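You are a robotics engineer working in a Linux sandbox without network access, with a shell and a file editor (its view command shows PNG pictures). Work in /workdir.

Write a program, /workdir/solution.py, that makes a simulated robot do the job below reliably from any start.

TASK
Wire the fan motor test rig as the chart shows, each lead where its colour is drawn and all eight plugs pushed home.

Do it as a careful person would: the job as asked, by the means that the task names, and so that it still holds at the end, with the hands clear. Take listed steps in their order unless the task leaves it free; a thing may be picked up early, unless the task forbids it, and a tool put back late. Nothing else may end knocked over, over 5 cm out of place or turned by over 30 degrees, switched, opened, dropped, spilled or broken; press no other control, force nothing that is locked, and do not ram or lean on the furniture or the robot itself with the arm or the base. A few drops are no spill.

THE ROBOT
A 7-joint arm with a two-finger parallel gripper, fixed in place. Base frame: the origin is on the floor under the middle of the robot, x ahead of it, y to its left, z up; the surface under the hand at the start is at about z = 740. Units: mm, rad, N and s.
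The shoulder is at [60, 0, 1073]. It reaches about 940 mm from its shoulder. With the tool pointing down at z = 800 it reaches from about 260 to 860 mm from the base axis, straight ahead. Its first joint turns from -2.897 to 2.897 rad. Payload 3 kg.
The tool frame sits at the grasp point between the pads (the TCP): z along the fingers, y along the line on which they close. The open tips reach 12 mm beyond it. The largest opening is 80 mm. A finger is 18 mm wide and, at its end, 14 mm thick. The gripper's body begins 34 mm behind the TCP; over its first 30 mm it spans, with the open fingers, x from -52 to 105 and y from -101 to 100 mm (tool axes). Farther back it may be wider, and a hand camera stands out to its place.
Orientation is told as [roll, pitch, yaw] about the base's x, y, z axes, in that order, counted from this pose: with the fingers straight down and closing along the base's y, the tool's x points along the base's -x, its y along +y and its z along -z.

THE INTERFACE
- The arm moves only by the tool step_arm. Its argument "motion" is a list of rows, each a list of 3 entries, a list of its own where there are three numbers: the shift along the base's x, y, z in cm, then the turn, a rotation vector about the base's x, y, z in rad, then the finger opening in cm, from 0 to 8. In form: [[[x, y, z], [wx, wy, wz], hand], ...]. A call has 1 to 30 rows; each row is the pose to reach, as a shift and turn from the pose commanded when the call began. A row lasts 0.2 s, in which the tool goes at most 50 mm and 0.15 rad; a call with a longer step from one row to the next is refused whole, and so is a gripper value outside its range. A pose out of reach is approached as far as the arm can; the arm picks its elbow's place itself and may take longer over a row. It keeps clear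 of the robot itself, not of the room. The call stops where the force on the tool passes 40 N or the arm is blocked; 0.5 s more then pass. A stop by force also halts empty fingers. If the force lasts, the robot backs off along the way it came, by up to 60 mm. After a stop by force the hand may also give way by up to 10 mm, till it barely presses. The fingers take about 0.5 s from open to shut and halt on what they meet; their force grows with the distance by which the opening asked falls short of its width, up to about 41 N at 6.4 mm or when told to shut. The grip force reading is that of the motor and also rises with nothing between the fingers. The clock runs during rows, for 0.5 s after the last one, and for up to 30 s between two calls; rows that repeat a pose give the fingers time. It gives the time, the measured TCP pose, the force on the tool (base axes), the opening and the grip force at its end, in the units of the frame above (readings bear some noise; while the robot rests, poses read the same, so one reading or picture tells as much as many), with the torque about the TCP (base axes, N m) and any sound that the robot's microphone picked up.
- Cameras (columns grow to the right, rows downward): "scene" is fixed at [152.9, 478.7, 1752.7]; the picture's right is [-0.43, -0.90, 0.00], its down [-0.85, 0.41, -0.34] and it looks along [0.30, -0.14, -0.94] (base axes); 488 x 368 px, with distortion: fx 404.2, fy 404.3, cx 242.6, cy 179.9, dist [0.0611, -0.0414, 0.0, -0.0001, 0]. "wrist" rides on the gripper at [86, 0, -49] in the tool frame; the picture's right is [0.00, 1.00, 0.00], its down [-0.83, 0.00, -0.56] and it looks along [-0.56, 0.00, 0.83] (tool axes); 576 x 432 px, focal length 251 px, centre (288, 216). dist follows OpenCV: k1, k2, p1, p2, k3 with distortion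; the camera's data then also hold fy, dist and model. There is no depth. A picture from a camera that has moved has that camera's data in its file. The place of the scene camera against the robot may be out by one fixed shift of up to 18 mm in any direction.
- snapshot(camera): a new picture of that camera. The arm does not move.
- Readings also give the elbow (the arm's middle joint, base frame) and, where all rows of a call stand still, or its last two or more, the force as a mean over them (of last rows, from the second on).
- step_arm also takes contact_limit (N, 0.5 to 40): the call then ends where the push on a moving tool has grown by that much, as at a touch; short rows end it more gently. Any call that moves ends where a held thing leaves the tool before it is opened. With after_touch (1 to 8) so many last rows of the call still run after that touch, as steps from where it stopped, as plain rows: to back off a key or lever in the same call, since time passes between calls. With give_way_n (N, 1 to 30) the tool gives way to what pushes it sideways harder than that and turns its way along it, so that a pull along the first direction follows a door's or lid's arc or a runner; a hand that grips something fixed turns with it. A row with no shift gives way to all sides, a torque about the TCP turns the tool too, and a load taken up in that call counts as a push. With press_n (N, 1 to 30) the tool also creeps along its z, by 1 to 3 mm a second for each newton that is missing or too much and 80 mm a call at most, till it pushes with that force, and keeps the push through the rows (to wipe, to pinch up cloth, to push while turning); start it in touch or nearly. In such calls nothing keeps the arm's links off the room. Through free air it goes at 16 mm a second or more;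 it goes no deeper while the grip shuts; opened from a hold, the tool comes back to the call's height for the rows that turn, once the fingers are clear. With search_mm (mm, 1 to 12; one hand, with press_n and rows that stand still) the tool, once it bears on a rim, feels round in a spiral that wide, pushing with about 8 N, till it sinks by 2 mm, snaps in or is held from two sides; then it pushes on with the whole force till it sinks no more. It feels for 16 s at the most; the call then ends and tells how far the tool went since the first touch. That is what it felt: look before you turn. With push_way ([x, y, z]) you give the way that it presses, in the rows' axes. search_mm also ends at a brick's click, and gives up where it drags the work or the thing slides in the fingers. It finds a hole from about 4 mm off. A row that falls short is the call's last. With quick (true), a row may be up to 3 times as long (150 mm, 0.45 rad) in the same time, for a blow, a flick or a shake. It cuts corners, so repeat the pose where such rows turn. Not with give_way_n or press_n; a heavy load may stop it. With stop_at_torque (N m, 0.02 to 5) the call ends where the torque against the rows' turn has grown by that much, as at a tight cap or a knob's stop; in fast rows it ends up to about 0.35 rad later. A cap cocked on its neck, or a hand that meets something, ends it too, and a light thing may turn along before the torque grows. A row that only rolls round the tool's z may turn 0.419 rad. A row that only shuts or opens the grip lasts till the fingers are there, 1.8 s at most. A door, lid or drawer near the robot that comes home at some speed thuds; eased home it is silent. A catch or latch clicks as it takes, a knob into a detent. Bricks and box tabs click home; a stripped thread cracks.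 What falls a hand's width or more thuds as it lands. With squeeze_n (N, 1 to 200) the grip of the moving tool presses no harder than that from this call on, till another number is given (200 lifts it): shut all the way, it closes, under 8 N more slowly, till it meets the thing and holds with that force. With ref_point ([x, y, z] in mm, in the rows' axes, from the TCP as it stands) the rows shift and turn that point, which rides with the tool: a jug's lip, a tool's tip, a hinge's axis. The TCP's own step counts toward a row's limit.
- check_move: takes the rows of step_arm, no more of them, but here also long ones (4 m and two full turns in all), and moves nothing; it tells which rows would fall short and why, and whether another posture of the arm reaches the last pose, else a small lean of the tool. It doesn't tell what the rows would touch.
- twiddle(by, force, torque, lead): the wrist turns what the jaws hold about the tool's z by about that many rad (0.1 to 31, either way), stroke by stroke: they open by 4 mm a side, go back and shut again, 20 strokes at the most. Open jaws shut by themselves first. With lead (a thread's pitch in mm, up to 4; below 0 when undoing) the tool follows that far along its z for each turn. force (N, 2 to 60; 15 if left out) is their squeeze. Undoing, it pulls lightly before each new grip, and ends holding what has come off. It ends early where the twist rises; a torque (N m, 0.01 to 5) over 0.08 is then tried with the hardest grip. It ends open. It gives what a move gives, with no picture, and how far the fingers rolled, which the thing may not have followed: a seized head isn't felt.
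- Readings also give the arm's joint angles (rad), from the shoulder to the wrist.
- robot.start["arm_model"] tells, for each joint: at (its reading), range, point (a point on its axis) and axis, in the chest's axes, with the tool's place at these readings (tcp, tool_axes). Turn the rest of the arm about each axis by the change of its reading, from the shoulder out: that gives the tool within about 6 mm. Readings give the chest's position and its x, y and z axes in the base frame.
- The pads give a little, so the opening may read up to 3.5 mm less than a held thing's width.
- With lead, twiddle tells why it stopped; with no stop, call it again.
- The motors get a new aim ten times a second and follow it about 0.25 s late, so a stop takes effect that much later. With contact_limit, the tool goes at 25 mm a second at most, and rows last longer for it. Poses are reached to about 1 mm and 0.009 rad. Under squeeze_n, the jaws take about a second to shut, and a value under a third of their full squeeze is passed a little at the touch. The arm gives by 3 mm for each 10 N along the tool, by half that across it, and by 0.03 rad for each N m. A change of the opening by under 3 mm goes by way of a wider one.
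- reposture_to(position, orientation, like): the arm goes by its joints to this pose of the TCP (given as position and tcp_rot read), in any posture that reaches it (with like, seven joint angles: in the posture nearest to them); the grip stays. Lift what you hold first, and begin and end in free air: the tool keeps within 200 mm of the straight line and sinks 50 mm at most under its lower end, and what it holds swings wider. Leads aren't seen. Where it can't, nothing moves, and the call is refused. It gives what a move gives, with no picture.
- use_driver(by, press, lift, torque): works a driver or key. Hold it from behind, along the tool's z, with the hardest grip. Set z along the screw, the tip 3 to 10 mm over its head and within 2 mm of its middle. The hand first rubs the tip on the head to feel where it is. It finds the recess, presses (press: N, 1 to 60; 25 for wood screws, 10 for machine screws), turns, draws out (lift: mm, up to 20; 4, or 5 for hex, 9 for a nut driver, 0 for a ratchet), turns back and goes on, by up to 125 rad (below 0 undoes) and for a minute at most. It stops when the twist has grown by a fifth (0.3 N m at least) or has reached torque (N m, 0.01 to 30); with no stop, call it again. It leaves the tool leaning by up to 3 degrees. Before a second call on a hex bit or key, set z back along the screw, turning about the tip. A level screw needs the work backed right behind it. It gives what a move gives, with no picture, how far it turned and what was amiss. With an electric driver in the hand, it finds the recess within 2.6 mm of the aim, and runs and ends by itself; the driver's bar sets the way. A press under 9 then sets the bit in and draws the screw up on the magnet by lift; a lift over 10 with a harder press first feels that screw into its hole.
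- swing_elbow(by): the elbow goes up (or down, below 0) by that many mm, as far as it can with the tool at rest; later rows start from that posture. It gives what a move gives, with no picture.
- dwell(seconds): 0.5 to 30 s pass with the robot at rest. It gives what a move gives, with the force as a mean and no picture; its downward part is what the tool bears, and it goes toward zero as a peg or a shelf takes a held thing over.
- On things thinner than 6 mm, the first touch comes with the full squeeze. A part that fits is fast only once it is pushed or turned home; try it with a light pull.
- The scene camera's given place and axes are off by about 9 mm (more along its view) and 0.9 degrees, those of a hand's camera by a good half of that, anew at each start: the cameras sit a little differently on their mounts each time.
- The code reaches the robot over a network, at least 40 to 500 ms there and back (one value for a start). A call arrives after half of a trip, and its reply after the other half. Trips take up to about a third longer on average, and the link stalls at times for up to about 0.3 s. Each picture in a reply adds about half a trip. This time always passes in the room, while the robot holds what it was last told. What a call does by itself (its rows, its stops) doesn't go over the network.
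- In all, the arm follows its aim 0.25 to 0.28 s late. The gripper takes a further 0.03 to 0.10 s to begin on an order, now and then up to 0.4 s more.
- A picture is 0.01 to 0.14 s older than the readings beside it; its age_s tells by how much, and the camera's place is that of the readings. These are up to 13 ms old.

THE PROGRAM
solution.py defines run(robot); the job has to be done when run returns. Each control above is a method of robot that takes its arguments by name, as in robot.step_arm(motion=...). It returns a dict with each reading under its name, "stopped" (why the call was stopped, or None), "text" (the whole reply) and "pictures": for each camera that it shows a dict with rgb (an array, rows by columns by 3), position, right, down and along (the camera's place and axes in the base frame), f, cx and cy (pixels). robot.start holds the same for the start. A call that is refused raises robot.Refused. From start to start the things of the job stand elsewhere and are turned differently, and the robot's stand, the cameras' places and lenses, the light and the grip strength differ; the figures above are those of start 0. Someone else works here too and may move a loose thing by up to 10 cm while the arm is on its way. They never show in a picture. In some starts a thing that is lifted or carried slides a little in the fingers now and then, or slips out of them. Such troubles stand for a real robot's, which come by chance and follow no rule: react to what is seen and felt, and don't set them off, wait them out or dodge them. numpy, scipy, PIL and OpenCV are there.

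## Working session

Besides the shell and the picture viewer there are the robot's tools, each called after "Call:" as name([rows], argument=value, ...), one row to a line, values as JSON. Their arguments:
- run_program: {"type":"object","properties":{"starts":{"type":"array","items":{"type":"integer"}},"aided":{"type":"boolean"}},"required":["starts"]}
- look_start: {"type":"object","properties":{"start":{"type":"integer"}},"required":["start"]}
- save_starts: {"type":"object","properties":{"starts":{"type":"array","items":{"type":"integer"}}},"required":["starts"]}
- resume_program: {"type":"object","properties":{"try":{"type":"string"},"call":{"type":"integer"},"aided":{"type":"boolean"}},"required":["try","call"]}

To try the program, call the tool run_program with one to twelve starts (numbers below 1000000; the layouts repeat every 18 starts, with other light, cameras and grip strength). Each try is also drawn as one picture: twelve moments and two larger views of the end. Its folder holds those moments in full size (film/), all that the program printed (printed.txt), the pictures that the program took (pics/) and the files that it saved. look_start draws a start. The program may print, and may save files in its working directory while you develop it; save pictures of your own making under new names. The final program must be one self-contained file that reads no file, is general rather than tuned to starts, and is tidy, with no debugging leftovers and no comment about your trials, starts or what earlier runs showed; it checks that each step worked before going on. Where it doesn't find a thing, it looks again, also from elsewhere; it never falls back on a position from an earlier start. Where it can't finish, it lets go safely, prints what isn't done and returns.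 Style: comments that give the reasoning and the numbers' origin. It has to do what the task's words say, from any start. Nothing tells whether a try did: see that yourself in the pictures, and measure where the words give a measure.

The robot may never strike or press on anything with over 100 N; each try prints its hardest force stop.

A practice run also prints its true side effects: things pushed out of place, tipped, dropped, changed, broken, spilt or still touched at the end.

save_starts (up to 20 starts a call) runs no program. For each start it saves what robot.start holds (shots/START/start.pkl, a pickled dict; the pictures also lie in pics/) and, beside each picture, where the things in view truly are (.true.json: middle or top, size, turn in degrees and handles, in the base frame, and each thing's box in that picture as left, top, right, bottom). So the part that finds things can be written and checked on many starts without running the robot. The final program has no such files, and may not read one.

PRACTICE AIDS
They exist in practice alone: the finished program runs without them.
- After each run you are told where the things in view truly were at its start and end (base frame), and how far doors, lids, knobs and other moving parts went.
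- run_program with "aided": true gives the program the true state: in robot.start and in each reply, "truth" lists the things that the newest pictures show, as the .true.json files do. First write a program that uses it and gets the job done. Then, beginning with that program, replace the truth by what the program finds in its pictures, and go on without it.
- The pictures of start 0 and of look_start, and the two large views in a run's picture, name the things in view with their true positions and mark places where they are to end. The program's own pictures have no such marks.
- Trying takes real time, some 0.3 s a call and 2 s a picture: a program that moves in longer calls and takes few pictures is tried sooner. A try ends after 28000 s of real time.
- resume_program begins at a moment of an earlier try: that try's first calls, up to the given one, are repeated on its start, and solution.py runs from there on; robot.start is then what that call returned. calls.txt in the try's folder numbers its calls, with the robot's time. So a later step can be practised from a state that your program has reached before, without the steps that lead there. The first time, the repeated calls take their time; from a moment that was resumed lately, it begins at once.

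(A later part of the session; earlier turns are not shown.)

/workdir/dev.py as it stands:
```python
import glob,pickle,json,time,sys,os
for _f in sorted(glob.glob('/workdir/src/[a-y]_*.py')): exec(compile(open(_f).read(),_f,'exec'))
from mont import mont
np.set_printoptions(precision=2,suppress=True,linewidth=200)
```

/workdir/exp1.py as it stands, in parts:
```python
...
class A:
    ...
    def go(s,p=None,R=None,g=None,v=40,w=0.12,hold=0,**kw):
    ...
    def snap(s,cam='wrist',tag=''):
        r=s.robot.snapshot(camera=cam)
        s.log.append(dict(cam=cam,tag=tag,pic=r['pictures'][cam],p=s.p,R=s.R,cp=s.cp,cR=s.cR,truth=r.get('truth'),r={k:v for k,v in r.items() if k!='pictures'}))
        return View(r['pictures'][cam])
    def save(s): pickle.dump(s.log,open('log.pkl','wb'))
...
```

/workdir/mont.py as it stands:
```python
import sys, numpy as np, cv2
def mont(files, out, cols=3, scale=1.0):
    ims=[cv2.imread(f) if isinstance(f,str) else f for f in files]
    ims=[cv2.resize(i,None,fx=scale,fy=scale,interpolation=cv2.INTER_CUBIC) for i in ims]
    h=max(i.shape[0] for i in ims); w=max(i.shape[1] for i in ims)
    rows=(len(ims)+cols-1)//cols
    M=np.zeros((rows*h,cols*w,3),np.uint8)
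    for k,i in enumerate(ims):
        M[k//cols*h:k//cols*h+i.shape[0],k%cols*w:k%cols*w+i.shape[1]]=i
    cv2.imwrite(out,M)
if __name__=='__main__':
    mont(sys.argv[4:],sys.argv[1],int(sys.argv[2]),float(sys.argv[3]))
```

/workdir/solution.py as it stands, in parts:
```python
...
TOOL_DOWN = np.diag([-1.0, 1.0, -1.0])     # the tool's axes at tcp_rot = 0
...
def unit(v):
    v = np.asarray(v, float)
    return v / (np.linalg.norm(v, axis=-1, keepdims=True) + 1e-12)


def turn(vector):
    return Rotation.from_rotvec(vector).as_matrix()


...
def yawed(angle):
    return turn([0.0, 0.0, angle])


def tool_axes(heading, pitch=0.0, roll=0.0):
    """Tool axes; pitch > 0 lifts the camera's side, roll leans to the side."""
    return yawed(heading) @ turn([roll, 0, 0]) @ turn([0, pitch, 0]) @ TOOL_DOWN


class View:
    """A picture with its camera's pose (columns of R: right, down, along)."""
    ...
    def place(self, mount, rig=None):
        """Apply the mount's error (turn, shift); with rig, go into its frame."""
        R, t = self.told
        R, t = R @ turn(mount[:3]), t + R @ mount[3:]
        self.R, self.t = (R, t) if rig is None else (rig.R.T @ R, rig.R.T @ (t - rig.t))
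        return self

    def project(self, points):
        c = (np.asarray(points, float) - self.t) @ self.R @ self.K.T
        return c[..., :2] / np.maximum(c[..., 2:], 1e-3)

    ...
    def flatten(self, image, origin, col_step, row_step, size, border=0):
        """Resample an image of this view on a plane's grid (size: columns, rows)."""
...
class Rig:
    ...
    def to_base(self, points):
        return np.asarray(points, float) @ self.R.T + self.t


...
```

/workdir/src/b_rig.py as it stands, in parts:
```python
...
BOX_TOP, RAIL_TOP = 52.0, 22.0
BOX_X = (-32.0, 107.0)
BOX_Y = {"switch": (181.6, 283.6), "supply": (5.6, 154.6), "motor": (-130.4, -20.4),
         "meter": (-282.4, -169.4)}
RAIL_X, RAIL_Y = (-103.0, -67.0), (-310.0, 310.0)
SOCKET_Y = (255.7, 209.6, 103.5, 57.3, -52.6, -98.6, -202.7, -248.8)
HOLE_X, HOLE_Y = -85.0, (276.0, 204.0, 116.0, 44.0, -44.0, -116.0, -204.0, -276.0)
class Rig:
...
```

View /workdir/runs/005_start10/film.png

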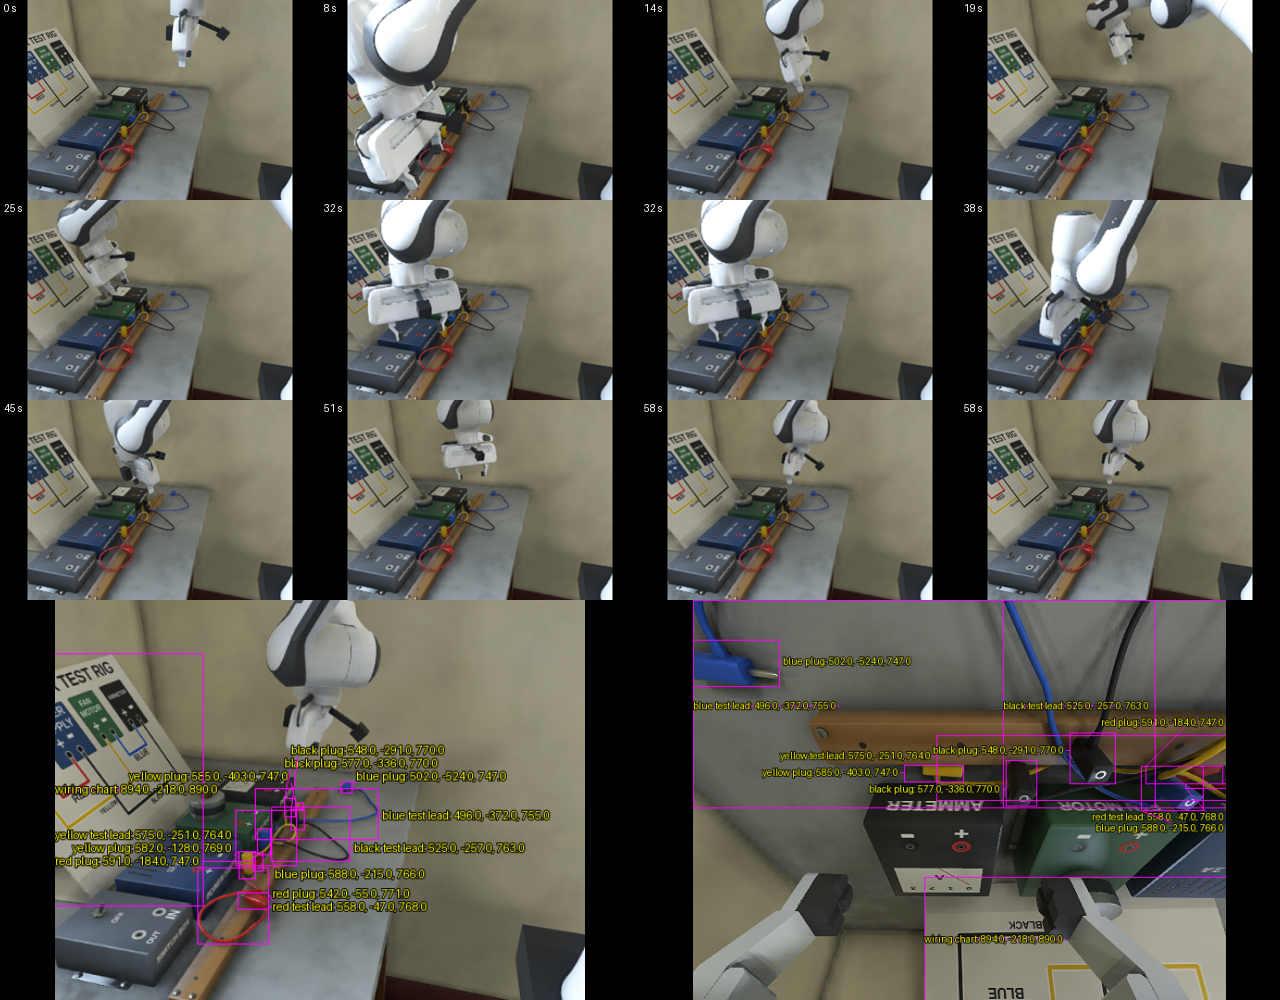

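```bash
cd /workdir
cat >> src/b_rig.py <<'E'


MARKS = np.array([(0, y, BOX_TOP) for y in SOCKET_Y] + [(HOLE_X, y, RAIL_TOP) for y in HOLE_Y])
RING_RADIUS, HOLE_RADIUS = 8.7, 2.5        # a socket's printed ring; a hole in the rail


def find_mark(view, index, point, reach):
    """Pixel of the round mark near a point (rig frame), or None if it isn't plain."""
    socket = index < len(SOCKET_Y)
    radius, cell = (RING_RADIUS, 0.5) if socket else (HOLE_RADIUS, 0.35)
    pixel = view.project(point)
    if not ((pixel > 15) & (pixel < np.array(view.size) - 15)).all() or unit(view.t - point)[2] < 0.45:
        return None
    rim, free = int(radius / cell) + 6, int(reach / cell)
    corner = point - [(rim + free) * cell, (rim + free) * cell, 0]
    flat = view.flatten(view.rgb, corner, [cell, 0, 0], [0, cell, 0], (2 * (rim + free) + 1,) * 2)
    flat = np.log(cv2.GaussianBlur(flat.astype("f4"), (0, 0), 1.0) + 15)
    gx, gy = (cv2.Sobel(flat, -1, *d) / 8 / cell for d in ((1, 0), (0, 1)))
    dy, dx = np.mgrid[-rim:rim + 1, -rim:rim + 1] * cell
    r = np.hypot(dx, dy) + 1e-6
    ring = np.exp(-0.5 * ((r - radius) / 0.5) ** 2)
    # The colour step across the circle, in four quarters: a true mark has the
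    # same step in all of them, a cable or a letter only in some.
    steps = []
    for quarter in ((dx >= 0) & (dy > 0), (dx > 0) & (dy <= 0), (dx <= 0) & (dy < 0), (dx < 0) & (dy >= 0)):
        k = ring * quarter / (ring * quarter).sum() / r
        step = cv2.filter2D(gx, -1, (k * dx).astype("f4")) + cv2.filter2D(gy, -1, (k * dy).astype("f4"))
        steps.append(step[rim:-rim, rim:-rim])
    mean = np.mean(steps, 0)
    strength = np.linalg.norm(mean, axis=-1) if socket else mean.sum(-1) / np.sqrt(3)
    weakest = np.min([(s * unit(mean)).sum(-1) for s in steps], 0)
    even = np.where(weakest > 0.5 * np.abs(strength), strength, 0)
    row, col = np.unravel_index(np.argmax(even), even.shape)
    if even[row, col] < 0.1 or min(row, col) < 1 or max(row, col) >= 2 * free:
        return None
    peak = []
    for a, b, c in (strength[row, col - 1:col + 2], strength[row - 1:row + 2, col]):
        if b < max(a, c):
            return None
        peak.append(0.5 * (a - c) / (a - 2 * b + c))
    return view.project(point + cell * np.array([col + peak[0] - free, row + peak[1] - free, 0]))
E
cat > t_cal.py <<'E'
from dev import *
for r in ('005_start15','005_start10'):
    L=pickle.load(open(f'runs/{r}/log.pkl','rb'))
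    V=[View(l['pic']) for l in L]
    rig=Rig(*L[0]['rig']); mount=np.zeros(6); marks=MARKS.copy()
    for reach in (14,5,2.5):
        obs=[]
        for k,v in enumerate(V):
            v.place(mount,rig)
            for i,m in enumerate(marks):
                px=find_mark(v,i,m,reach)
                if px is not None: obs.append((k,i,*px))
        obs=np.array(obs); K=obs[:,0].astype(int); I=obs[:,1].astype(int)
        def res(x):
            rg=Rig(*x[6:10]); out=np.zeros((len(obs),2)); M=MARKS+x[10:].reshape(-1,3)
            for k in set(K): out[K==k]=V[k].place(x[:6],rg).project(M[I[K==k]])-obs[K==k,2:]
            return np.r_[out.ravel(),x[10:]*(0.1 if reach<10 else 1)]
        x=least_squares(res,np.r_[mount,rig.pose,np.zeros(48)],loss='soft_l1',f_scale=0.5,x_scale='jac').x
        mount=x[:6]; rig=Rig(*x[6:10]); marks=MARKS+x[10:].reshape(-1,3); e=res(x)[:-48].reshape(-1,2)
        print(r,len(obs),mount[:3]*1000,mount[3:],rig.pose[:3],np.degrees(rig.pose[3]),np.median(np.abs(e)),np.bincount(I))
    print(marks.T)
    for k in sorted(set(K)): print(k,L[k]['tag'],(K==k).sum(),np.median(e[K==k],0),e[K==k].std(0))
    pickle.dump((obs,x),open(f'runs/{r}/obs.pkl','wb'))
E
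python3 t_cal.py
```

```text
005_start15 194 [-1.67 -4.11  4.82] [-3.13  2.45 -3.32] [538.61 502.29 740.99] 44.95219335605495 0.11543816151699104 [10 11 15  9 16 14 12  1  9 13 15 15 15 16 13 10]
005_start15 195 [-1.86 -4.18  4.95] [-3.13  2.42 -3.3 ] [538.36 502.32 741.05] 44.904603111614 0.09676538452199424 [10 12 15 10 17 14 12  1  9 13 15 12 15 16 13 11]
005_start15 194 [-1.69 -4.15  4.97] [-3.14  2.46 -3.31] [538.68 502.26 740.96] 44.96801898912019 0.09321634105262433 [10 12 15 10 17 14 12  0  8 13 15 13 15 16 13 11]
[[  -0.11   -0.13   -0.06    0.08   -0.01    0.16   -0.01   -0.    -85.08  -85.07  -85.03  -84.89  -85.    -84.96  -84.98  -84.91]
 [ 255.3   209.17  103.22   57.16  -52.75  -98.84 -202.68 -248.8   276.21  204.21  116.18   44.16  -43.82 -115.81 -203.71 -275.8 ]
 [  52.08   52.23   52.08   51.92   52.16   51.97   52.1    52.     21.88   21.89   21.86   22.08   22.     21.91   22.01   21.83]]
0 over 14 [-0.   0.1] [0.06 0.06]
1 chart 14 [-0.09 -0.07] [0.04 0.05]
2 s1 5 [-0.48  0.19] [0.23 0.14]
3 s1 8 [ 0.22 -0.07] [0.06 0.08]
4 s1 8 [ 0.01 -0.06] [0.07 0.06]
5 s1 9 [ 0.27 -0.04] [0.1  0.06]
6 s1 7 [ 0.29 -0.02] [0.09 0.11]
7 s1 3 [0.47 0.23] [0.06 0.09]
8 s2 2 [-0.03  0.12] [0.1  0.04]
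9 s2 3 [-0.35  0.04] [0.17 0.04]
10 s2 6 [-0.02  0.14] [0.07 0.1 ]
11 s2 10 [ 0.11 -0.02] [0.06 0.05]
12 s2 11 [-0.11 -0.04] [0.09 0.06]
13 s2 11 [ 0.03 -0.02] [0.05 0.05]
14 s2 11 [ 0.06 -0.06] [0.07 0.06]
15 c 8 [0.07 0.16] [0.07 0.12]
16 c 8 [-0.11  0.13] [0.06 0.09]
17 c 8 [ 0.15 -0.26] [0.12 0.09]
18 c 10 [-0.03 -0.06] [0.07 0.1 ]
19 c 10 [-0.19 -0.11] [0.11 0.12]
20 c 7 [0.02 0.01] [0.09 0.13]
21 c 7 [-0.17  0.02] [0.04 0.07]
22 c 7 [ 0.21 -0.19] [0.12 0.14]
23 c 7 [-0.13  0.58] [0.13 0.1 ]
005_start10 163 [ -3.64   6.52 -20.28] [4.86 0.69 1.08] [ 636.34 -176.57  741.15] -0.05039807461685676 0.14135835098389293 [10  9 12  6 13 11 10  1 10 12  8 14 13  8 14 12]
005_start10 156 [ -4.03   6.41 -20.26] [4.88 0.64 0.97] [ 635.82 -176.62  741.59] -0.04432696416558281 0.1229103751706262 [10  9 13  6 12 11 11  0 10 11  4 15 12  6 14 12]
005_start10 160 [ -4.09   6.51 -20.13] [4.87 0.62 0.98] [ 635.8  -176.62  741.62] -0.0470567736667031 0.12826956012341384 [10  9 13  6 13 11 11  0 10 11  4 15 12  9 14 12]
[[   0.45    0.49    0.51    0.73    0.81    0.9     0.71   -0.    -84.47  -84.38  -93.64  -84.24  -84.11 -104.25  -84.08  -84.05]
 [ 255.34  209.31  103.36   57.35  -52.69  -98.7  -202.64 -248.8   276.23  204.3   114.94   44.28  -43.89 -115.46 -203.79 -275.77]
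 [  51.63   51.59   51.74   51.63   51.56   51.41   51.75   52.     21.47   21.37   23.5    21.52   21.43   33.25   21.39   21.48]]
0 over 12 [ 0.03 -0.01] [0.13 0.08]
1 chart 14 [ 0.27 -0.02] [0.17 0.08]
2 s1 4 [-0.15  0.17] [0.04 0.07]
3 s1 4 [0.18 0.21] [0.13 0.09]
4 s1 5 [ 0.01 -0.07] [0.1  0.05]
5 s1 9 [ 0.01 -0.11] [0.09 0.31]
6 s1 6 [0.09 0.03] [0.04 0.07]
7 s1 4 [0.09 0.11] [0.25 0.47]
8 s2 3 [-0.17 -0.09] [0.1  0.09]
9 s2 3 [-0.01 -0.16] [0.06 0.6 ]
10 s2 7 [0.03 0.28] [0.26 0.16]
11 s2 9 [-0.18 -0.21] [0.23 0.2 ]
12 s2 10 [-0.22 -0.03] [0.21 0.33]
13 s2 8 [-0.   -0.05] [0.73 0.06]
14 s2 4 [-0.14  0.17] [0.05 0.03]
15 c 8 [ 0.06 -0.11] [0.06 0.09]
16 c 6 [ 0.02 -0.05] [0.17 0.33]
17 c 6 [0.16 0.03] [0.08 0.11]
18 c 9 [0.02 0.06] [0.28 0.33]
19 c 8 [-0.02  0.13] [0.41 0.2 ]
20 c 5 [-0.19 -0.24] [0.2  0.06]
21 c 6 [-0.22  0.23] [0.06 0.07]
22 c 4 [-0.11 -0.11] [0.09 0.09]
23 c 6 [0.37 0.1 ] [0.21 0.21]
```

```bash
cd /workdir; sed -i 's/^SOCKET_Y = .*/SOCKET_Y = (255.0, 209.0, 103.0, 57.0, -53.0, -99.0, -203.0, -249.0)/' src/b_rig.py
python3 - <<'E'
import re
s=open('/workdir/src/b_rig.py').read()
s=s.replace('''{"switch": (181.6, 283.6), "supply": (5.6, 154.6), "motor": (-130.4, -20.4),
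         "meter": (-282.4, -169.4)}''','''{"switch": (181.0, 283.0), "supply": (5.0, 155.0), "motor": (-131.0, -21.0),
         "meter": (-283.0, -169.0)}''')
open('/workdir/src/b_rig.py','w').write(s)
E
cat > t2.py <<'E'
from dev import *
ims=[]
for r in ('005_start15','005_start10'):
    L=pickle.load(open(f'runs/{r}/log.pkl','rb')); obs,x=pickle.load(open(f'runs/{r}/obs.pkl','rb'))
    V=[View(l['pic']).place(x[:6],Rig(*x[6:10])) for l in L]
    o=V[0].flatten(V[0].rgb,np.array([400,600,0.]),[0,-1.5,0],[-1.5,0,0],(850,560))[...,::-1].copy()
    for yy in range(-600,601,100): cv2.putText(o,str(yy),(int((600-yy)/1.5),550),0,.4,(0,255,255)); cv2.line(o,(int((600-yy)/1.5),520),(int((600-yy)/1.5),560),(0,255,255))
    for xx in range(-400,401,100): cv2.putText(o,str(xx),(0,int((400-xx)/1.5)),0,.4,(0,255,255)); cv2.line(o,(0,int((400-xx)/1.5)),(30,int((400-xx)/1.5)),(0,255,255))
    ims+=[o,cv2.resize(V[1].rgb[::-1,::-1,::-1],None,fx=1.29,fy=1.29)]
    # focal check
    K=obs[:,0].astype(int); I=obs[:,1].astype(int)
    def res(x):
        rg=Rig(*x[6:10]); out=np.zeros((len(obs),2)); M=MARKS+[0,0,1]*(np.arange(16)[:,None]<8)*x[13]
        for k in set(K):
            p=V[k].place(x[:6],rg).project(M[I[K==k]]); c=V[k].K[:2,2]; q=(p-c)/250.7
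            out[K==k]=c+x[14:16]+250.7*q*(1+x[10]+x[11]*(q**2).sum(1,keepdims=True))*[1,1+x[12]]-obs[K==k,2:]
        return out.ravel()
    s=least_squares(res,np.r_[x[:10],np.zeros(6)],loss='cauchy',f_scale=0.3,x_scale='jac'); print(s.x[3:9],s.x[10:13]*1000,s.x[13:],np.median(abs(s.fun)))
    T=np.array([l['R'].T@(V[k].told[1]-l['p']) for k,l in enumerate(L)]); print(T.mean(0),T.std(0),T.mean(0)+L[0]['R'].T@V[0].told[0]@s.x[3:6])
mont(ims,'v/a.png',2)
E
python3 t2.py
```

```text
[ -3.17   2.35  -3.33 538.54 502.42 740.98] [-0.1   0.01 -0.24] [ 0.12 -0.05 -0.27] 0.09664936707271465
[ 86.89  -0.72 -49.62] [0.4  0.47 0.34] [ 86.82  -3.9  -53.69]
[   4.67    0.7     1.    636.54 -176.3   741.14] [-0.36 -0.06  0.01] [ 0.12 -0.35  0.08] 0.12107531363797364
[ 86.77  -1.08 -49.94] [0.53 0.42 0.28] [ 85.63   3.6  -49.51]
```

View /workdir/v/a.png

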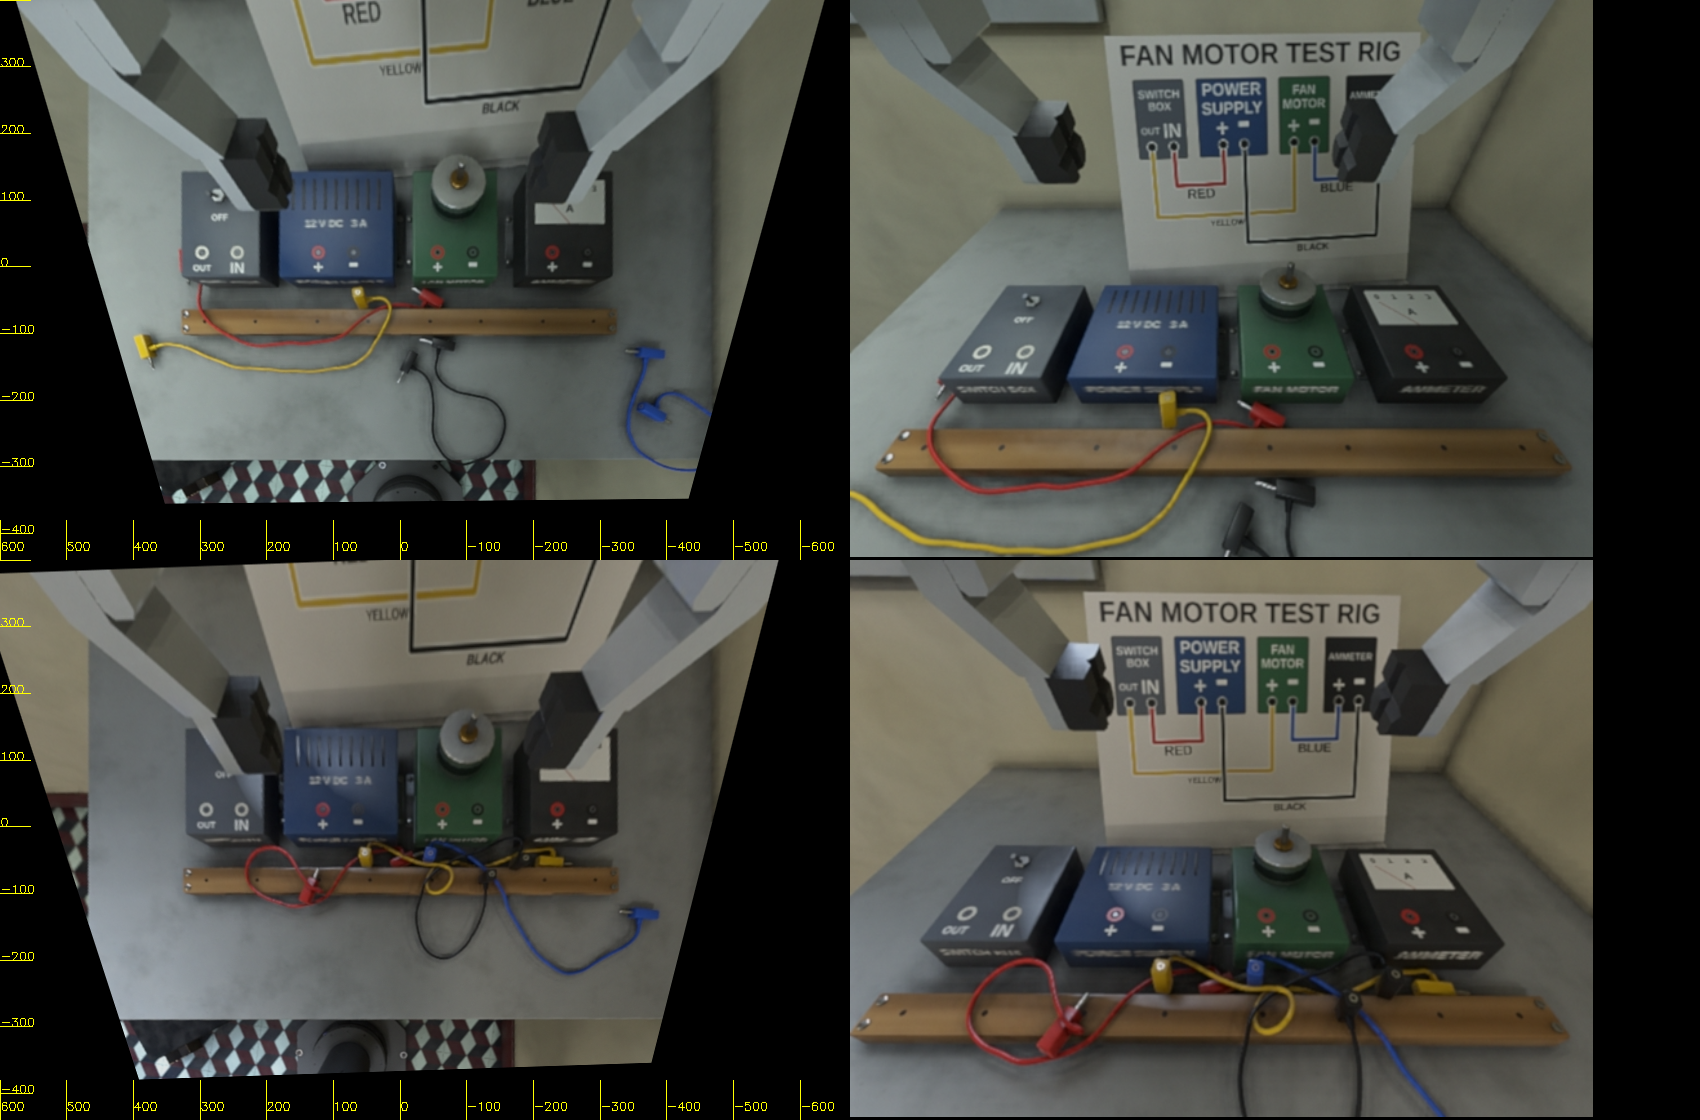

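```bash
cd /workdir
cat > exp2.py <<'E'
def run(robot):
    a=A(robot)
    rig=Rig(538.6,502.3,740,np.radians(45))
    c=rig.to_base([-215,100,0])
    for h,pitch,roll,g,z0 in ((180,55,0,1.4,30),(180,60,0,1.4,35),(180,65,0,1.4,40),(180,70,0,1.4,45),(180,80,0,1.4,60),(90,0,15,1.4,30),(90,0,25,1.4,35),(90,0,35,1.4,50),(90,0,50,1.4,75),(90,0,15,8,40),(90,0,25,8,50)):
        R=rig.R@yawed(np.radians(h))@turn([np.radians(-roll),0,0])@turn([0,np.radians(pitch),0])@TOOL_DOWN
        if pitch==55: a.go(c+[0,0,200],rig.R@tool_axes(1.5))
        a.go(c+[0,0,120],R,g=g)
        a.go(c+[0,0,z0],R)
        r=a.go(c+[0,0,5],R,v=1.5,contact_limit=3)
        print('TOUCH',pitch,roll,g,r['position'][2]-740,r['force'],r['torque'],r['joint angles'])
        a.go(c+[0,0,120],R)
    for h in (90,0,-90):
        a.go([50,450,1120],yawed(np.radians(h-10))@TOOL_DOWN,g=1.4); a.snap('scene'); a.snap()
    a.save()
E
cat src/[a-y]_*.py exp1.py exp2.py > solution.py
```

```text
(no output)
```

Call:
run_program(starts=[15])

```text
start 15: the program ran to its end; ended at 96 s after 54 calls; force stops 1, the hardest at 40 N; side effects: none; picture: runs/006_start15/film.png
truly, at the start (base frame, mm): red test lead middle [371.0, 555.0, 760.0]; red plug middle [319.0, 719.0, 747.0], turned -71.0 degrees; red plug middle [530.0, 443.0, 748.0], turned -166.0 degrees; yellow test lead middle [336.0, 524.0, 750.0]; yellow plug middle [189.0, 674.0, 747.0], turned 145.0 degrees; yellow plug middle [465.0, 496.0, 768.0], turned 56.0 degrees; blue test lead middle [651.0, 52.0, 753.0]; blue plug middle [654.0, 82.0, 747.0], turned -164.0 degrees; blue plug middle [698.0, 156.0, 747.0], turned 132.0 degrees; black test lead middle [445.0, 285.0, 745.0]; black plug middle [440.0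, 387.0, 747.0], turned 92.0 degrees; black plug middle [493.0, 381.0, 747.0], turned 11.0 degrees
truly, at the end (base frame, mm): red test lead middle [371.0, 555.0, 760.0]; red plug middle [319.0, 719.0, 747.0], turned -71.0 degrees; red plug middle [530.0, 443.0, 748.0], turned -166.0 degrees; yellow test lead middle [336.0, 524.0, 750.0]; yellow plug middle [189.0, 674.0, 747.0], turned 145.0 degrees; yellow plug middle [465.0, 496.0, 768.0], turned 56.0 degrees; blue test lead middle [651.0, 52.0, 753.0]; blue plug middle [654.0, 82.0, 747.0], turned -164.0 degrees; blue plug middle [698.0, 156.0, 747.0], turned 132.0 degrees; black test lead middle [445.0, 285.0, 745.0]; black plug middle [440.0, 387.0, 747.0], turned 92.0 degrees; black plug middle [493.0, 381.0, 747.0], turned 11.0 degrees
pped in row 11: the force on the tool changed by as much as was asked; the commanded pose now lies on the row's line, as far along as the tool got [  0.86136393  -0.11727984 -28.5       ]
TOUCH 70 0 1.4 33.5 [0.4, -0.4, 0.2] [-0.02, 0.03, -0.01] [0.892, 0.534, 0.204, 2.567, -2.815, 1.204, -0.12]
STOP stopped in row 12: the force on the tool changed by as much as was asked; the commanded pose now lies on the row's line, as far along as the tool got [ -0.23863607   0.08272016 -27.99459459]
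TOUCH 80 0 1.4 43.39999999999998 [-0.1, -0.2, 0.1] [-0.06, 0.01, 0.01] [0.913, 0.593, 0.204, 2.601, -2.827, 1.475, -0.094]
STOP stopped in row 11: the force on the tool changed by as much as was asked; the commanded pose now lies on the row's line, as far along as the tool got [ -0.03863607  -0.11727984 -12.3       ]
TOUCH 0 15 1.4 17.299999999999955 [0.2, 0.3, 1.1] [-0.01, -0.03, 0.04] [0.819, 0.536, 0.04, 2.339, -1.354, 0.038, -0.162]
STOP stopped in row 12: the force on the tool changed by as much as was asked; the commanded pose now lies on the row's line, as far along as the tool got [ -0.33863607  -0.21727984 -15.1       ]
TOUCH 0 25 1.4 20.100000000000023 [0.1, -0.5, 0.8] [0.01, 0.01, 0.02] [0.672, 0.548, 0.222, 2.262, -2.147, 0.168, 0.609]
STOP stopped in row 21: the force on the tool changed by as much as was asked; the commanded pose now lies on the row's line, as far along as the tool got [  1.06136393  -0.31727984 -17.5       ]
TOUCH 0 35 1.4 22.5 [-0.4, -0.5, 1.2] [-0.03, 0.0, -0.04] [0.625, 0.525, 0.328, 2.316, -2.536, 0.36, 1.005]
STOP stopped in row 29: the force on the tool passed its limit at 40 N (the readings are from after the stop); the commanded pose is now the measured one [-0.73863607  0.58272016 -4.58085106]
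TOUCH 0 50 1.4 34.89999999999998 [-0.8, 0.0, 0.7] [-0.04, 0.02, 0.05] [0.639, 0.473, 0.368, 2.45, -2.747, 0.677, 1.246]
STOP stopped in row 13: the force on the tool changed by as much as was asked; the commanded pose now lies on the row's line, as far along as the tool got [  0.16136393   0.38272016 -20.7       ]
TOUCH 0 15 8 25.700000000000045 [0.1, 0.0, 1.1] [0.01, 0.07, 0.01] [0.845, 0.508, 0.017, 2.368, -1.264, 0.026, -0.237]
STOP stopped in row 13: the force on the tool changed by as much as was asked; the commanded pose now lies on the row's line, as far along as the tool got [  1.06136393  -0.61727984 -29.2       ]
TOUCH 0 25 8 34.200000000000045 [-0.3, -0.1, 0.7] [-0.02, 0.05, -0.04] [0.754, 0.503, 0.141, 2.272, -2.136, 0.122, 0.627]
```

```bash
cd /workdir; grep TOUCH runs/006_start15/printed.txt | head -4; python3 - <<'E'
from dev import *
L=pickle.load(open('runs/006_start15/log.pkl','rb'))
ims=[]
for l in L:
    if l['cam']=='scene':
        v=View(l['pic'])
        # resample on a plane through the TCP facing the camera, 0.5 mm per px
        R=l['R']; d=unit(l['p']-v.t); ax=0 if abs(d@R[:,0])<abs(d@R[:,1]) else 1
        o=v.flatten(v.rgb,l['p']-150*R[:,ax]-280*R[:,2],0.5*R[:,ax],0.5*R[:,2],(600,620))[...,::-1].copy()
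        for z in range(-280,21,20): cv2.putText(o,str(z),(0,(z+280)*2+4),0,.35,(0,255,255)); cv2.line(o,(30,(z+280)*2),(45,(z+280)*2),(0,255,255))
        for x in range(-140,141,20): cv2.putText(o,str(x),((x+150)*2-12,612),0,.3,(0,255,255))
        ims.append(o); print(ax,R.T@d)
ims+=[l['pic']['rgb'][...,::-1] for l in L if l['cam']=='wrist'][:1]
mont(ims,'v/a.png',2)
E
```

```text
TOUCH 55 0 1.4 16.700000000000045 [-0.5, -1.3, 4.1] [-0.33, 0.21, -0.01] [0.911, 0.508, 0.147, 2.464, -2.794, 0.813, -0.154]
TOUCH 60 0 1.4 22.399999999999977 [0.3, 0.3, 1.1] [-0.01, 0.01, -0.01] [0.901, 0.51, 0.169, 2.499, -2.803, 0.934, -0.147]
TOUCH 65 0 1.4 28.100000000000023 [-1.4, -2.7, 6.8] [-0.43, 0.24, -0.03] [0.892, 0.517, 0.188, 2.541, -2.826, 1.077, -0.127]
TOUCH 70 0 1.4 33.5 [0.4, -0.4, 0.2] [-0.02, 0.03, -0.01] [0.892, 0.534, 0.204, 2.567, -2.815, 1.204, -0.12]
0 [-0.31 -0.93  0.2 ]
1 [-0.93  0.31  0.2 ]
0 [-0.48  0.85  0.2 ]
```

View /workdir/v/a.png

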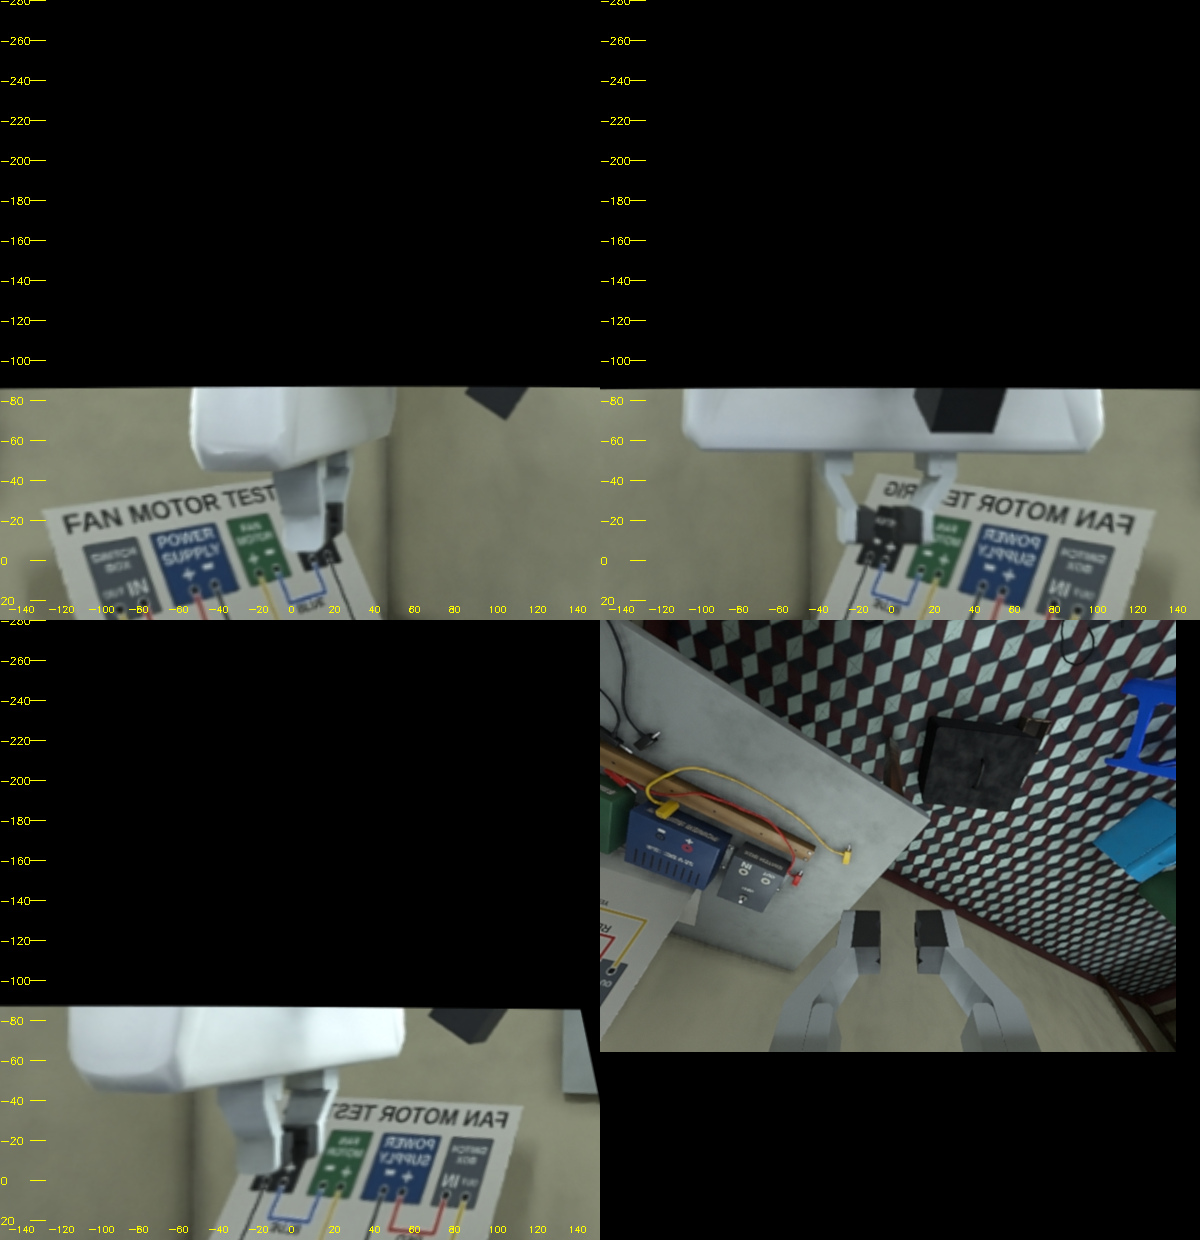

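```bash
cd /workdir
python3 - <<'E'
from dev import *
r='005_start15'
L=pickle.load(open(f'runs/{r}/log.pkl','rb')); obs,x=pickle.load(open(f'runs/{r}/obs.pkl','rb'))
V=[View(l['pic']).place(x[:6],Rig(*x[6:10])) for l in L]
ims=[]
for k,(cx,cy),z in ((2,(-120,370),14),(15,(-120,370),14),(5,(-140,-30),14),(4,(-140,-30),14)):
    o=V[k].flatten(V[k].rgb,np.array([cx+50,cy+50,z]),[0,-.2,0],[-.2,0,0],(500,500))[...,::-1].copy()
    for d in range(-40,50,10):
        cv2.putText(o,str(cy+d),((50-d)*5-12,490),0,.35,(0,255,255)); cv2.putText(o,str(cx+d),(0,(50-d)*5+4),0,.35,(0,255,255))
        for e in range(-40,50,10): cv2.circle(o,((50-d)*5,(50-e)*5),1,(255,255,0))
    ims.append(o)
mont(ims,'v/a.png',2)
rig=Rig(*x[6:10])
for p in ([189,674,747],[440,387,747],[493,381,747]): print(rig.R.T@(p-rig.t))
E
```

```text
[-126.03  368.63    6.04]
[-151.27  -11.81    6.04]
[-118.01  -53.51    6.04]
```

View /workdir/v/a.png

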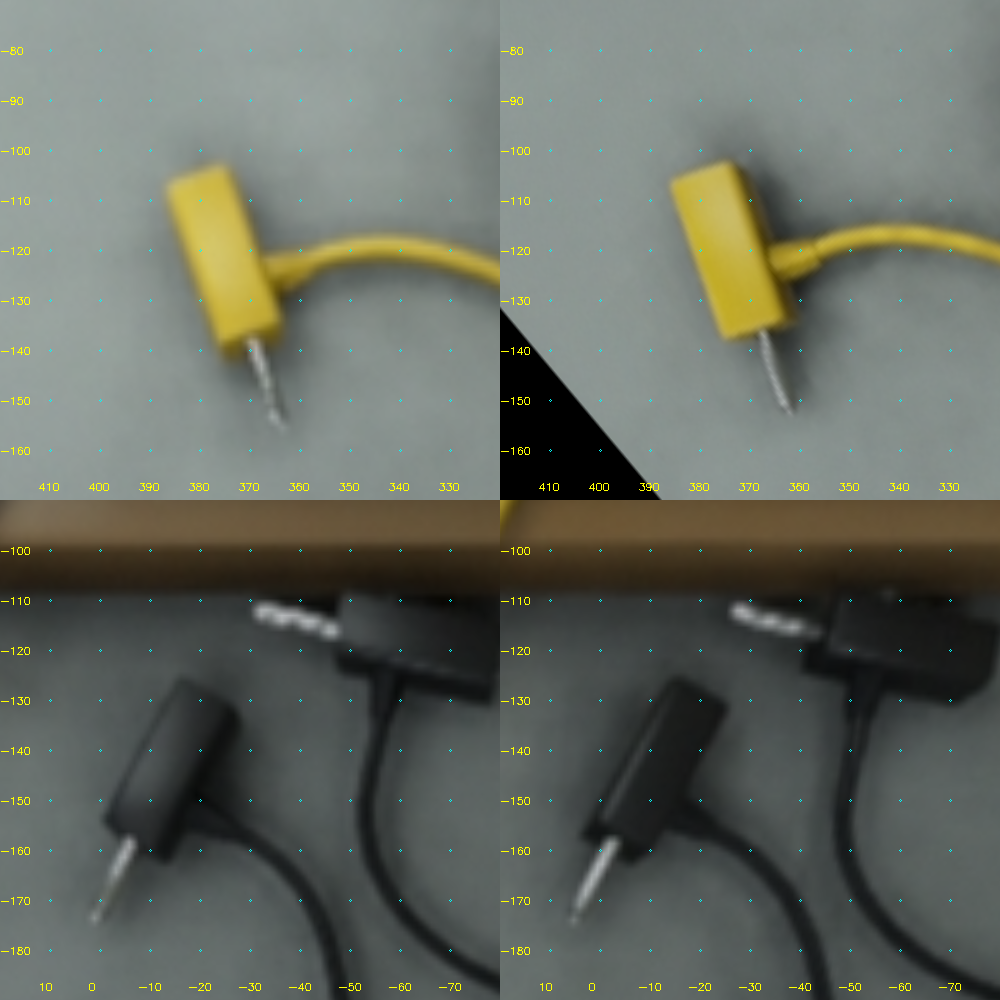

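```bash
cd /workdir; cat > exp2.py <<'E'
def run(robot):
    a=A(robot)
    rig=Rig(538.6,502.3,740,np.radians(45))
    rad=np.radians
    def show(t): print(t,rig.R.T@(a.p-rig.t),a.r['force'],a.r.get('mean force'),a.r['grip_width'],a.r['finger_force'],a.r.get('sound'),[ (x['name'],rig.R.T@(np.array(x['centre'])-rig.t),x['tilt']) for x in a.r.get('truth',[]) if x['name']=='yellow plug'])
    np.set_printoptions(precision=1,suppress=True)
    d=np.array([np.cos(rad(199)),np.sin(rad(199)),0]); tail=np.array([-104.5,380.5,7])+[0,0,0]
    R=tool_axes(rad(19),rad(45)); p=tail+7.5*d+[0,0,9.5]
    def go(p,R,**k): return a.go(rig.to_base(p),rig.R@R,**k)
    go(p+[0,0,120],R,g=3); go(p+[0,0,30],R); a.snap()
    go(p,R,v=5); show('down'); a.snap()
    a.go(g=0,hold=4); show('shut'); a.snap()
    go(p+[0,0,60],R,v=10); show('up'); a.snap(); a.snap('scene')
    tip=R.T@(tail+52*d-p); axis=R.T@d
    R2=tool_axes(0,rad(-45)); s=np.array([0,255,52.])
    go(s+[-70,50,40]-R2@tip,R2,v=20,w=0.1); show('turned'); a.snap(); a.snap('scene')
    go(s+[0,0,8]-R2@tip,R2,v=20); show('over'); a.snap(); a.snap('scene')
    go(s+[0,0,-3]-R2@tip,R2,v=1.5,contact_limit=2); show('touch'); a.snap()
    r=robot.step_arm(motion=[[[0,0,0],[0,0,0],0]]*10,press_n=15,search_mm=5,push_way=[0,0,-1]); a.r=r; a.cp=a.p; a.cR=a.R; print(r['text']); show('search'); a.snap(); a.snap('scene')
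    a.go(g=2.4,hold=3); show('open'); a.snap()
    a.go(a.p-60*a.R[:,2],v=10); show('back'); a.snap(); a.snap('scene')
    go([-150,200,200],tool_axes(0,0)); a.snap(); show('end')
    a.save()
E
cat src/[a-y]_*.py exp1.py exp2.py > solution.py
```

```text
(no output)
```

Call:
run_program(starts=[15], aided=true)

```text
start 15: the program ran to its end; ended at 30 s after 28 calls; force stops 1, the hardest at 40 N; side effects: none; picture: runs/007_start15/film.png
truly, at the start (base frame, mm): red test lead middle [371.0, 555.0, 760.0]; red plug middle [319.0, 719.0, 747.0], turned -71.0 degrees; red plug middle [530.0, 443.0, 748.0], turned -166.0 degrees; yellow test lead middle [336.0, 524.0, 750.0]; yellow plug middle [189.0, 674.0, 747.0], turned 145.0 degrees; yellow plug middle [465.0, 496.0, 768.0], turned 56.0 degrees; blue test lead middle [651.0, 52.0, 753.0]; blue plug middle [654.0, 82.0, 747.0], turned -164.0 degrees; blue plug middle [698.0, 156.0, 747.0], turned 132.0 degrees; black test lead middle [445.0, 285.0, 745.0]; black plug middle [440.0, 387.0, 747.0], turned 92.0 degrees; black plug middle [493.0, 381.0, 747.0], turned 11.0 degrees
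truly, at the end (base frame, mm): red test lead middle [371.0, 555.0, 760.0]; red plug middle [319.0, 719.0, 747.0], turned -71.0 degrees; red plug middle [530.0, 443.0, 748.0], turned -166.0 degrees; yellow test lead middle [336.0, 524.0, 750.0]; yellow plug middle [189.0, 674.0, 747.0], turned 145.0 degrees; yellow plug middle [465.0, 496.0, 768.0], turned 56.0 degrees; blue test lead middle [651.0, 52.0, 753.0]; blue plug middle [654.0, 82.0, 747.0], turned -164.0 degrees; blue plug middle [698.0, 156.0, 747.0], turned 132.0 degrees; black test lead middle [445.0, 285.0, 745.0]; black plug middle [440.0, 387.0, 747.0], turned 92.0 degrees; black plug middle [493.0, 381.0, 747.0], turned 11.0 degrees
STOP None [-27.8  55.1 -12.3]
STOP None [ -26.9   55.1 -100.5]
STOP None [ -26.1   54.8 -125.7]
down [-131.9  320.8  142.2] [-0.9, -0.5, -0.3] None 30.1 0.0 None [('yellow plug', array([-125.8,  368.6,    7. ]), 90), ('yellow plug', array([-56.5,  47.6,  28. ]), 15)]
shut [-132.1  321.2  142.3] [0.8, -0.4, 0.7] [-0.15, 0.22, 0.11] 0.1 27.5 None [('yellow plug', array([-125.8,  368.6,    7. ]), 90), ('yellow plug', array([-56.5,  47.6,  28. ]), 15)]
STOP None [-25.7  54.9 -64.6]
up [-132.2  321.   141.1] [0.3, 0.3, 0.7] None 0.1 27.7 None [('yellow plug', array([-125.8,  368.6,    7. ]), 90), ('yellow plug', array([-56.5,  47.6,  28. ]), 15)]
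turned [-80.  306.5 136.6] [0.2, 0.9, 0.2] None 0.1 27.7 None [('yellow plug', array([-125.8,  368.6,    7. ]), 90), ('yellow plug', array([-56.5,  47.6,  28. ]), 15)]
over [ -9.9 257.1 104.4] [0.3, 0.7, -0.4] None 0.1 27.3 None [('yellow plug', array([-125.8,  368.6,    7. ]), 90), ('yellow plug', array([-56.5,  47.6,  28. ]), 15)]
touch [ -9.3 255.8  93.4] [0.0, -0.2, 0.3] None 0.1 27.3 None [('yellow plug', array([-125.8,  368.6,    7. ]), 90), ('yellow plug', array([-56.5,  47.6,  28. ]), 15)]
time: 23.4
position: [351.7, 676.0, 807.0]
tcp_rot: [-0.002, -0.785, 0.78]
force: [-0.5, -0.8, 1.3]
mean force: [-0.11, -0.16, 5.26]
torque: [-0.02, -0.03, -0.01]
grip_width: 0.1
finger_force: 0.1
joint angles: [1.74, 1.028, -0.766, 1.745, -0.768, -0.213, 1.531]
elbow: [66.8, 307.5, 1183.6]
joints allow a turn about the tool's z of: [2.618, -5.76]
the tool went since the first touch: [0.3, 0.0, 0.0]
chest position: [-0.1, 0.2, 1073.0]
chest axes: [[1.0, 0.0, 0.0], [0.0, 1.0, 0.0], [0.0, 0.0, 1.0]]
stops so far: 1, the hardest at 40 N
stopped in row 10: the force on the tool passed its limit at 40 N (the readings are from after the stop); the commanded pose is now the measured one
search [ -9.3 255.   67. ] [-0.5, -0.8, 1.3] [-0.11, -0.16, 5.26] 0.1 0.1 None [('yellow plug', array([-125.8,  368.6,    7. ]), 90), ('yellow plug', array([-56.5,  47.6,  28. ]), 15)]
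open [ -9.4 255.1  67. ] [0.1, 0.9, 1.1] [-0.16, -0.14, 0.4] 23.7 0.1 None [('yellow plug', array([-125.8,  368.6,    7. ]), 90)]
back [-52.3 254.8 109.3] [0.0, -0.7, 0.0] None 23.7 0.0 None [('yellow plug', array([-125.8,  368.6,    7. ]), 90)]
end [-150.4  199.3  200.6] [-0.2, 0.6, 0.0] None 23.7 0.2 None [('yellow plug', array([-125.8,  368.6,    7. ]), 90), ('yellow plug', array([-56.5,  47.6,  28. ]), 15)]
```

```bash
cd /workdir; cat > exp2.py <<'E'
def run(robot):
    a=A(robot)
    rig=Rig(538.6,502.3,740,np.radians(45))
    rad=np.radians
    def show(t): print(t,rig.R.T@(a.p-rig.t),a.r['force'],a.r.get('mean force'),a.r['grip_width'],a.r['finger_force'],a.r.get('sound'),[ (rig.R.T@(np.array(x['centre'])-rig.t),x['yaw']-45,x['tilt']) for x in a.r.get('truth',[]) if x['name']=='yellow plug'])
    np.set_printoptions(precision=1,suppress=True)
    d=np.array([np.cos(rad(199)),np.sin(rad(199)),0]); tail=np.array([-104.5,380.5,7])
    R=tool_axes(rad(19),0); p=tail+9*d+[0,0,7]
    def go(p,R,**k): return a.go(rig.to_base(p),rig.R@R,**k)
    go(p+[0,0,120],R,g=3); go(p+[0,0,30],R); a.snap()
    go(p,R,v=5); show('down'); 
    a.go(g=0,hold=4); show('shut'); a.snap()
    go(p+[0,0,40],R,v=10); show('up'); a.snap(); a.snap('scene')
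    d=np.array([-1.,0,0]); tail=np.array([-210,280,7.]); p=tail+9*d+[0,0,7]; R=tool_axes(0)
    go(p+[0,0,40],R,v=20); go(p,R,v=5); show('placed'); a.snap()
    a.go(g=3,hold=4); show('open'); go(p+[0,0,60],R,v=10);a.snap(); a.snap('scene'); show('left')
    R=tool_axes(0,rad(45)); p=tail+7.5*d+[0,0,9.5]
    go(p+[0,0,40],R); a.snap()
    go(p,R,v=5); show('down'); a.snap()
    a.go(g=0,hold=4); show('shut'); a.snap()
    go(p+[0,0,80],R,v=10); show('up'); a.snap(); a.snap('scene')
    if a.r['grip_width']<5: return a.save()
    tip=R.T@(tail+52*d-p); axis=R.T@d
    R2=tool_axes(0,rad(-45)); s=np.array([0,255,52.])
    go(s+[-100,20,40]-R2@tip,R2,v=20,w=0.1); show('turned'); a.snap(); a.snap('scene')
    go(s+[0,0,8]-R2@tip,R2,v=20); show('over'); a.snap(); a.snap('scene')
    go(s+[0,0,-3]-R2@tip,R2,v=1.5,contact_limit=2); show('touch'); a.snap()
    r=robot.step_arm(motion=[[[0,0,0],[0,0,0],0]]*10,press_n=15,search_mm=5,push_way=[0,0,-1]); a.r=r; a.cp=a.p; a.cR=a.R; print(r['text']); show('search'); a.snap(); a.snap('scene')
    a.go(g=2.4,hold=3); show('open'); a.snap()
    a.go(a.p-60*a.R[:,2],v=10); show('back'); a.snap(); a.snap('scene')
    go([-150,200,200],tool_axes(0,0),g=8); a.snap(); show('end')
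    a.save()
E
cat src/[a-y]_*.py exp1.py exp2.py > solution.py
```

```text
(no output)
```

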